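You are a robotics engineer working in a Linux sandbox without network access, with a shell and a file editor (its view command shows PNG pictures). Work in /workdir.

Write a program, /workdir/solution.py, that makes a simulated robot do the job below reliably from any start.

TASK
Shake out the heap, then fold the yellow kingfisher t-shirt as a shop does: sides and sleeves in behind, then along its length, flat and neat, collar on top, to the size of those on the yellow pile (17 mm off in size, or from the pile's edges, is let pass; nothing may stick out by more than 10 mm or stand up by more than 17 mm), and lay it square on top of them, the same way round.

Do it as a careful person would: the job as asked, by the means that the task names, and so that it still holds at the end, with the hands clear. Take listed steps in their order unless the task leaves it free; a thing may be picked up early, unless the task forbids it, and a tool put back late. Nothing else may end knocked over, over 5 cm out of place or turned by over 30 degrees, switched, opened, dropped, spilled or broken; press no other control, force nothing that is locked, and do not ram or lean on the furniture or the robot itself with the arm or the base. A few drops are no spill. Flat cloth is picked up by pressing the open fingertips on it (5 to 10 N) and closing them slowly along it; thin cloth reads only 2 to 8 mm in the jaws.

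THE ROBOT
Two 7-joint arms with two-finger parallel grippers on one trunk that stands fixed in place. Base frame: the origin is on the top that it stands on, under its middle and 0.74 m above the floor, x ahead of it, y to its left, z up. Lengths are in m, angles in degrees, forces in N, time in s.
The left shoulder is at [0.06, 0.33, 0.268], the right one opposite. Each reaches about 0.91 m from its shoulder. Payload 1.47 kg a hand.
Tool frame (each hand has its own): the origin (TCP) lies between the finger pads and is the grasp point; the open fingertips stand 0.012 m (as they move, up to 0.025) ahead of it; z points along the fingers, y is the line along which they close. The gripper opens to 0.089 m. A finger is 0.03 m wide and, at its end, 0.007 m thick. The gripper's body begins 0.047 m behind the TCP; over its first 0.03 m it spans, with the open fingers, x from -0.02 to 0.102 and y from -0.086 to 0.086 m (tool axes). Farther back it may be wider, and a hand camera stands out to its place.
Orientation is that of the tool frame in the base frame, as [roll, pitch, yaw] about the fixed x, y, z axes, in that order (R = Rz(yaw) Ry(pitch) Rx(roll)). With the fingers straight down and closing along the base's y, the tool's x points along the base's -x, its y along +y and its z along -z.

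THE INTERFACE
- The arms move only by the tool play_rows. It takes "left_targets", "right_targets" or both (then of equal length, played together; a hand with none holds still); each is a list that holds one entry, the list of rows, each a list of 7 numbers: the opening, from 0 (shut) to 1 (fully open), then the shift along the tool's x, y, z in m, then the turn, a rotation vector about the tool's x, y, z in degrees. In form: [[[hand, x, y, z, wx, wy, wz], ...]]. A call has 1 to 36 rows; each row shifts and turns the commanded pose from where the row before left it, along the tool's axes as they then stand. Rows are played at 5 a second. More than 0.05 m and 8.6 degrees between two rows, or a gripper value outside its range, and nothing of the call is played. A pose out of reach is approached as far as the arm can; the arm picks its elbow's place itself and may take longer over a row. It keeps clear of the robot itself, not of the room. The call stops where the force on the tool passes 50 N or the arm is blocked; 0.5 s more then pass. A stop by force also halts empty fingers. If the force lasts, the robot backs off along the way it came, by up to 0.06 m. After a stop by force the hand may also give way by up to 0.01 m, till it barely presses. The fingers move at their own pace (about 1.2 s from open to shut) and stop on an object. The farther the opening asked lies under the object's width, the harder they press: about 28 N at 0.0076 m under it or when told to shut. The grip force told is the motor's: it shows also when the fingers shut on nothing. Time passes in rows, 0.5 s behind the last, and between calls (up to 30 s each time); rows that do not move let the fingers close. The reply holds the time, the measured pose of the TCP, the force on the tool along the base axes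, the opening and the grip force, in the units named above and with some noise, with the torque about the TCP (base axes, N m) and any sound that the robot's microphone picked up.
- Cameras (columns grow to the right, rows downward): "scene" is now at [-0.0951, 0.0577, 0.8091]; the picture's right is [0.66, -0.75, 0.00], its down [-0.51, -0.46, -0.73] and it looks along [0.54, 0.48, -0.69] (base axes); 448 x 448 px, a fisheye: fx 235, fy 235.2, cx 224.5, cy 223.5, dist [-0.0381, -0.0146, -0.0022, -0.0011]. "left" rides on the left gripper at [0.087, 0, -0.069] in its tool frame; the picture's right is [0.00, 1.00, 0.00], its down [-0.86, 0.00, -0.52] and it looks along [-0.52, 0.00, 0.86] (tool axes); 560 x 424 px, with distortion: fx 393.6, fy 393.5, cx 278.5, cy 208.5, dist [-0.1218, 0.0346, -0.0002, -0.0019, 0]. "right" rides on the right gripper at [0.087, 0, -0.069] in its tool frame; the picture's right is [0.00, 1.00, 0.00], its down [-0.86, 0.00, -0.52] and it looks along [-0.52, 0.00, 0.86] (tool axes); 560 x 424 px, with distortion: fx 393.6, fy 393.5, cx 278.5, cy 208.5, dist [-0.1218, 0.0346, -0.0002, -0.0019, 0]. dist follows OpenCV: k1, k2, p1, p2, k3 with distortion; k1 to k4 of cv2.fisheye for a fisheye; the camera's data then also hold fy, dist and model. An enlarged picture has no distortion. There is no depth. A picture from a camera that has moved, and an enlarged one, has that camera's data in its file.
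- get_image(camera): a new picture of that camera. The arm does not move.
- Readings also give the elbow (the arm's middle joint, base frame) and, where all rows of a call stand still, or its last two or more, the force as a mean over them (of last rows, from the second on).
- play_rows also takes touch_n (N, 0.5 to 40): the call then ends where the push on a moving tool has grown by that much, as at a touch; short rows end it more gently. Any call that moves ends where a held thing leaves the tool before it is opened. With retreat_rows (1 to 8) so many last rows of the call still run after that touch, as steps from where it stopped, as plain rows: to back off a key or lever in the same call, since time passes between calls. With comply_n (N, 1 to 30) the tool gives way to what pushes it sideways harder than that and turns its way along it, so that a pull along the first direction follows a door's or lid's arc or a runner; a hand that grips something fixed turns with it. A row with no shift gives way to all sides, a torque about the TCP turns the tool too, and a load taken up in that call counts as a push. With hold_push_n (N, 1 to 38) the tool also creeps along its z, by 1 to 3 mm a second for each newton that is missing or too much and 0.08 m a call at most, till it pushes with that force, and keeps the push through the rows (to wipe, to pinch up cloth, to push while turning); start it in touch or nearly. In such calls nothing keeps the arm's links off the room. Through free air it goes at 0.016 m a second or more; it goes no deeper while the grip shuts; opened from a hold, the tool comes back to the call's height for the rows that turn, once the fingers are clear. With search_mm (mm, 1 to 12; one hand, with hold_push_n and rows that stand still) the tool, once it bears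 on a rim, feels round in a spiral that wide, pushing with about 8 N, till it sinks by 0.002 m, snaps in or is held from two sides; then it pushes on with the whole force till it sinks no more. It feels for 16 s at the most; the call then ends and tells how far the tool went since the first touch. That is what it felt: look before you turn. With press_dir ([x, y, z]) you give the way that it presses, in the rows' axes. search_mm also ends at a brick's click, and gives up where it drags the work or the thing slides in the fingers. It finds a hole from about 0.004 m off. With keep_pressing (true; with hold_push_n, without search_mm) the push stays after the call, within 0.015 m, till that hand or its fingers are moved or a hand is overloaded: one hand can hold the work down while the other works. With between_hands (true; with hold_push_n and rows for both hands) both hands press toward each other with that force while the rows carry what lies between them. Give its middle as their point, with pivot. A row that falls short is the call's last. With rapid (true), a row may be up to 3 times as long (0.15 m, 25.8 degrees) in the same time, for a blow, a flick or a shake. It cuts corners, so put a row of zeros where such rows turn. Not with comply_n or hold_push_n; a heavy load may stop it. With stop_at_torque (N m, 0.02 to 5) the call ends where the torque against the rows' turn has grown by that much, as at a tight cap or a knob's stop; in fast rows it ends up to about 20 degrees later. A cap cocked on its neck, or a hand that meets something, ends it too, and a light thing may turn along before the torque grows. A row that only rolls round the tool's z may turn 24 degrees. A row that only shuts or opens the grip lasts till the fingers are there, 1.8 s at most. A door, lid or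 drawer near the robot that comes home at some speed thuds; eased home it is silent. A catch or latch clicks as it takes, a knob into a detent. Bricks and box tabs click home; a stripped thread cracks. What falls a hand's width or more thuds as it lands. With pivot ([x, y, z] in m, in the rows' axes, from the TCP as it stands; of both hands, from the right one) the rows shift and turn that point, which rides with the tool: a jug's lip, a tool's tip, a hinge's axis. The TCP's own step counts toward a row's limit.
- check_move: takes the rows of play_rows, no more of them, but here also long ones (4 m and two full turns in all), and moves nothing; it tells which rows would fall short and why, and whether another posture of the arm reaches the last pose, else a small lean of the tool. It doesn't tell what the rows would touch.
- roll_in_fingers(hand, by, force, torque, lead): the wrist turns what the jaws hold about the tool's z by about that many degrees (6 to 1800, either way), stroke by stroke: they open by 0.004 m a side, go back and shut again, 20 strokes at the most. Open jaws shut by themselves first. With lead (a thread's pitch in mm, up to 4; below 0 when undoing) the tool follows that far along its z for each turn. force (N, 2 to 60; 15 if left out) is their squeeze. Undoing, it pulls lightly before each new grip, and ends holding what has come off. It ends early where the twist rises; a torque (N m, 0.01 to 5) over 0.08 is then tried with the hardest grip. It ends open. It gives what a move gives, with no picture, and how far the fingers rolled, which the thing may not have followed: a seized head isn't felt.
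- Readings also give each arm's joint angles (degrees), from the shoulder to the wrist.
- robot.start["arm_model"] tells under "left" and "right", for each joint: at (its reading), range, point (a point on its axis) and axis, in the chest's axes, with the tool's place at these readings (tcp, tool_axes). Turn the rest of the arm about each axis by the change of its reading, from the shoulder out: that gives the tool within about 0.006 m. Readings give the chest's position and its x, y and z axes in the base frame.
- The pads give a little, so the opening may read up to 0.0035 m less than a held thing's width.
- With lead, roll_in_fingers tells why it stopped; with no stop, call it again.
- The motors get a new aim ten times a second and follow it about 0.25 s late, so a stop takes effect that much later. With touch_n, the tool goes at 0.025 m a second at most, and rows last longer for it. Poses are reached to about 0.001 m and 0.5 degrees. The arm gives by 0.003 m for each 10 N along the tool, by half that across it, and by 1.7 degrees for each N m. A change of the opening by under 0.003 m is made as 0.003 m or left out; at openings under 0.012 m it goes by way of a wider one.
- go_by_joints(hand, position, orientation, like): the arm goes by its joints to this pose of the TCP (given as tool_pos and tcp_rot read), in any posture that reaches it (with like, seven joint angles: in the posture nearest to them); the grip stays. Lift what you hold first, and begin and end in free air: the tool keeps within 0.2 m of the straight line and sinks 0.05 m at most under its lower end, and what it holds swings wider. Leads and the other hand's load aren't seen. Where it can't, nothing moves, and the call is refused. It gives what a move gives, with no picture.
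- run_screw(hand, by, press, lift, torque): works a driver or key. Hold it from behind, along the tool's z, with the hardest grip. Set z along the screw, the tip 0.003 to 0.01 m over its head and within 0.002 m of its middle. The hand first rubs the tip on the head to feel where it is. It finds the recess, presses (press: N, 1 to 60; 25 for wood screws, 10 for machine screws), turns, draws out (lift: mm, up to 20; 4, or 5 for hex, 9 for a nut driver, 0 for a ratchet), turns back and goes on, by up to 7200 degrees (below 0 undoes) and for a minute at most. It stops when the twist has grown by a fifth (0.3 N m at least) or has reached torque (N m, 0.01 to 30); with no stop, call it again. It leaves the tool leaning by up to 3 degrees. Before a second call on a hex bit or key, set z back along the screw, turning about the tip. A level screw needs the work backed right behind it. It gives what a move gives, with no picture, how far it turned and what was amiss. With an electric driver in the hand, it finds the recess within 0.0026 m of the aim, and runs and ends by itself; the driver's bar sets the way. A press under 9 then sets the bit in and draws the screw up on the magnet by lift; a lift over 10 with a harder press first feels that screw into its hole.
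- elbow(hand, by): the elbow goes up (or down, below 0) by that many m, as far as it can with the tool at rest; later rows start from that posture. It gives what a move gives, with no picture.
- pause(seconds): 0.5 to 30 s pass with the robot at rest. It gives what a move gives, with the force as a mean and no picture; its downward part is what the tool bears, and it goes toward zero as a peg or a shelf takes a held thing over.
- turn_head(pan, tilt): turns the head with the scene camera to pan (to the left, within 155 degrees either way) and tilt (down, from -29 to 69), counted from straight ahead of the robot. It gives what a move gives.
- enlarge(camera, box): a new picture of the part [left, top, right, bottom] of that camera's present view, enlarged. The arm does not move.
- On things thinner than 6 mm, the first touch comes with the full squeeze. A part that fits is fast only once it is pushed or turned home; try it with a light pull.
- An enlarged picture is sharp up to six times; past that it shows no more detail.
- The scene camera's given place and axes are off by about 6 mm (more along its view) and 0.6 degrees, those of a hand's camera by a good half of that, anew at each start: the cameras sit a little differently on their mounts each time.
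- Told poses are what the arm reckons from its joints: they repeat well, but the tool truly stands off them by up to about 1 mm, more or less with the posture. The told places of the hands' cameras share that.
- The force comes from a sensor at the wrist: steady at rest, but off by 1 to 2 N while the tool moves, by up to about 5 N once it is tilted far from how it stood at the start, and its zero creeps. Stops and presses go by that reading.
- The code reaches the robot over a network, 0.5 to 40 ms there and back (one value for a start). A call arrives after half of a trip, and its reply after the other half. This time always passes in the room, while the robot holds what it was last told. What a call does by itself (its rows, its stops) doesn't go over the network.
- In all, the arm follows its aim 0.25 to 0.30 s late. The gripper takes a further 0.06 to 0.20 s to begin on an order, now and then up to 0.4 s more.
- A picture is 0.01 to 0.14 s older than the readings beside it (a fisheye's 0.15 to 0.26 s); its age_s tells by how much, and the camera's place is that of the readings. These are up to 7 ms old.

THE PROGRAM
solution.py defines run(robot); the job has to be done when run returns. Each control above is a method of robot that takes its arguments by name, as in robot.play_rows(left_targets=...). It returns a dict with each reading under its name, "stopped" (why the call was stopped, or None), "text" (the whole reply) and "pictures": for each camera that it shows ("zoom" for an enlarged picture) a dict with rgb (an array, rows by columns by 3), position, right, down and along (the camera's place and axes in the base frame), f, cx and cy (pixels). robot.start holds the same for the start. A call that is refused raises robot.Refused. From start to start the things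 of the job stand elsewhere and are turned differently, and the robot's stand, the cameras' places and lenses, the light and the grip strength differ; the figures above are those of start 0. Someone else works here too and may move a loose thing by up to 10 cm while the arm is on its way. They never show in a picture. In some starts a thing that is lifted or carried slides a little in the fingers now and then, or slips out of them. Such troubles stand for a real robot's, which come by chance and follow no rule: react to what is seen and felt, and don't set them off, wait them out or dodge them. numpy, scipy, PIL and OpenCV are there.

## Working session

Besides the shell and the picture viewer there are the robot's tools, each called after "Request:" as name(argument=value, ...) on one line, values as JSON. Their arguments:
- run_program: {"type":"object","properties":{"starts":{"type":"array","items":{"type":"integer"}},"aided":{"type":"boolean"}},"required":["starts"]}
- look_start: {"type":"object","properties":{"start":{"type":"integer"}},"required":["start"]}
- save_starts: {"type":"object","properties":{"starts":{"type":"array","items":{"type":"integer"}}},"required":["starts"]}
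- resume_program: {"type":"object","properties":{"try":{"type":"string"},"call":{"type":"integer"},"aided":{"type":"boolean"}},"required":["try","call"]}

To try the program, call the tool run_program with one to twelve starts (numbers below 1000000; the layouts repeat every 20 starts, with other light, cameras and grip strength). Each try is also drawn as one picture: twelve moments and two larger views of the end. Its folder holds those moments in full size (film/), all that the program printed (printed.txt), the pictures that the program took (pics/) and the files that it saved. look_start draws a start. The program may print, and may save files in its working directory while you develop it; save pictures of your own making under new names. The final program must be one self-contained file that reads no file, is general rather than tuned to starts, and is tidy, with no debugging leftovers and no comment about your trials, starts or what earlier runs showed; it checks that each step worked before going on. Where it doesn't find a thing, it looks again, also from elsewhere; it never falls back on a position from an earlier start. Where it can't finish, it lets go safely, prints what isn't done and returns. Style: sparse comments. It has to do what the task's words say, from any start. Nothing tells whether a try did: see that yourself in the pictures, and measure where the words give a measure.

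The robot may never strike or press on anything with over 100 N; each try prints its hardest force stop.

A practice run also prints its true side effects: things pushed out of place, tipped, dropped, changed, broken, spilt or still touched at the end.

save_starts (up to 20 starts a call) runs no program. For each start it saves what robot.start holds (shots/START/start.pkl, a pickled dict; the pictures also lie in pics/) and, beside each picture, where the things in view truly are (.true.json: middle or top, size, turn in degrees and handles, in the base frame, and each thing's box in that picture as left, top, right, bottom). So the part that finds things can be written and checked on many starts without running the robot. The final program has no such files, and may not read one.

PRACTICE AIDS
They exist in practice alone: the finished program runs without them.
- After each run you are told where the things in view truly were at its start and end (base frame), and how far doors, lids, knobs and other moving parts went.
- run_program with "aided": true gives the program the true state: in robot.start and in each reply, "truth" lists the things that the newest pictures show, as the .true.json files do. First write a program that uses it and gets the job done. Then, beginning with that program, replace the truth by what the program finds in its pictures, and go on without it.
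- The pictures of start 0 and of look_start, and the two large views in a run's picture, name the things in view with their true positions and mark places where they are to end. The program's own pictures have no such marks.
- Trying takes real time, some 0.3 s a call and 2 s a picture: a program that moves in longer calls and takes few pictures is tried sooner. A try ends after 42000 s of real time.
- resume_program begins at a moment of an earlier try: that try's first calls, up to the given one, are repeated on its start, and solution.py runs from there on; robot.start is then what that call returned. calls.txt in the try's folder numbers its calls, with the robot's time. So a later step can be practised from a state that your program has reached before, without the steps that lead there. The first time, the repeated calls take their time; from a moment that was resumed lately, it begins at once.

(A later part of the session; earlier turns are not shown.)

View /workdir/tmp/m.jpg

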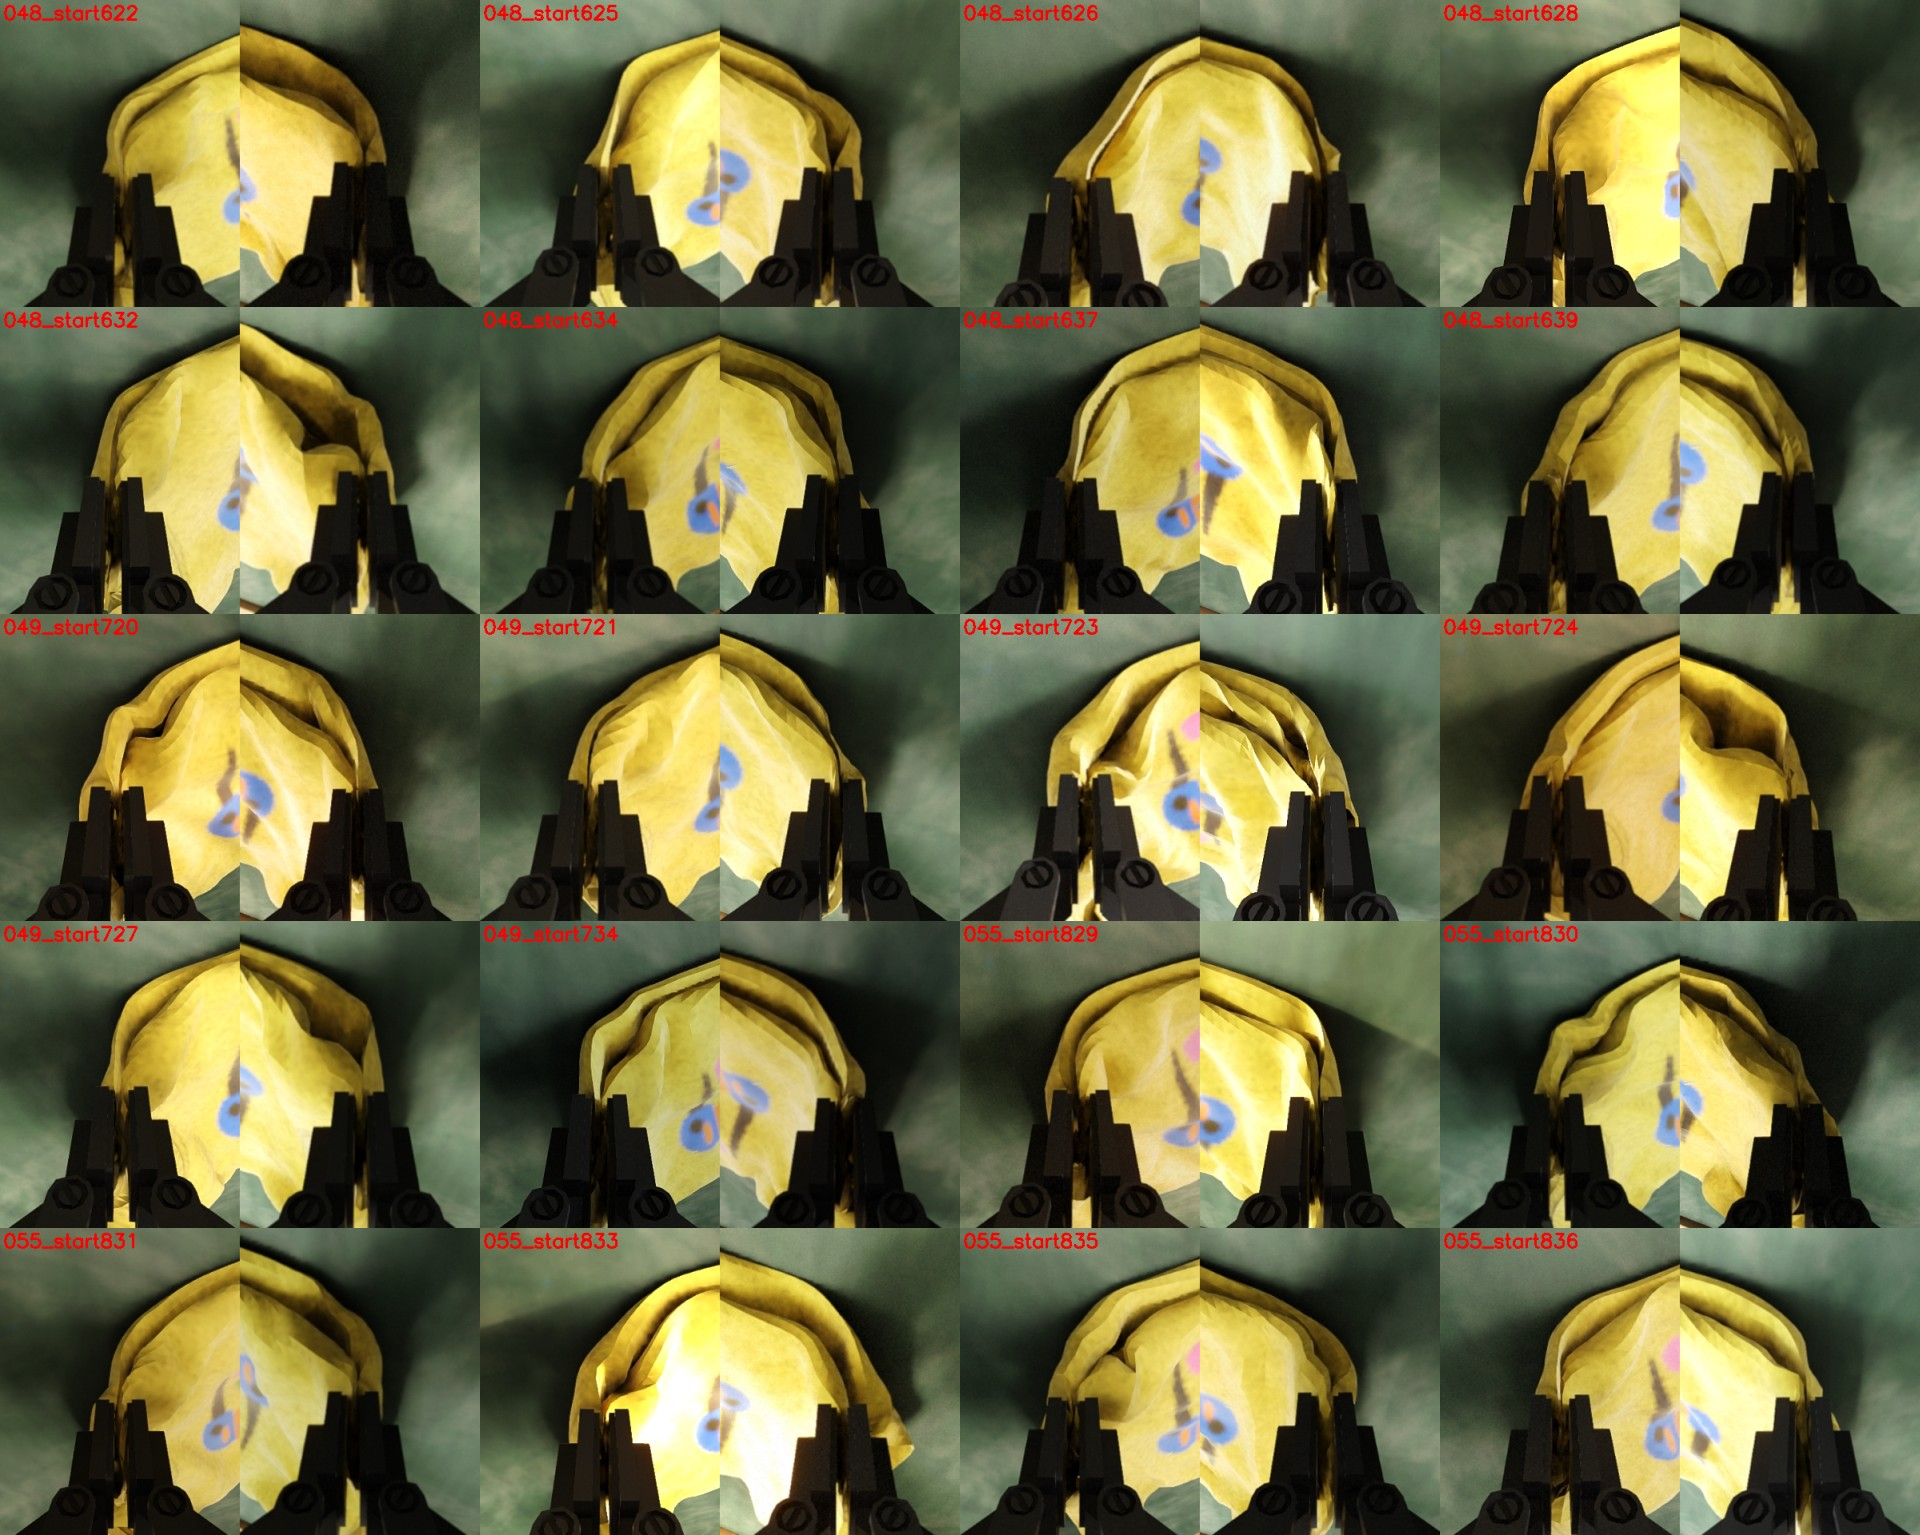

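```bash
cd /workdir && wc -l dev/*.py solution.py
```

```text
    71 dev/arm.py
   305 dev/base.py
   134 dev/cloth.py
    28 dev/dbg.py
    17 dev/e1.py
    10 dev/e10.py
    15 dev/e11.py
    11 dev/e12.py
    12 dev/e13.py
     7 dev/e14.py
    37 dev/e15.py
    27 dev/e16.py
    81 dev/e17.py
    90 dev/e18.py
    20 dev/e19.py
    47 dev/e2.py
    25 dev/e20.py
    24 dev/e21.py
    23 dev/e3.py
    14 dev/e4.py
    66 dev/e5.py
    38 dev/e6.py
    23 dev/e7.py
    27 dev/e8.py
    20 dev/e9.py
    11 dev/edit.py
    13 dev/ends.py
    25 dev/fake.py
    15 dev/final.py
   559 dev/job.py
    22 dev/kin.py
    47 dev/main.py
    37 dev/mock.py
    15 dev/mont.py
    12 dev/ops.py
   307 dev/see.py
    27 dev/stage.py
    35 dev/strip.py
    22 dev/tools.py
     7 dev/zooms.py
  1257 solution.py
  3583 total
```

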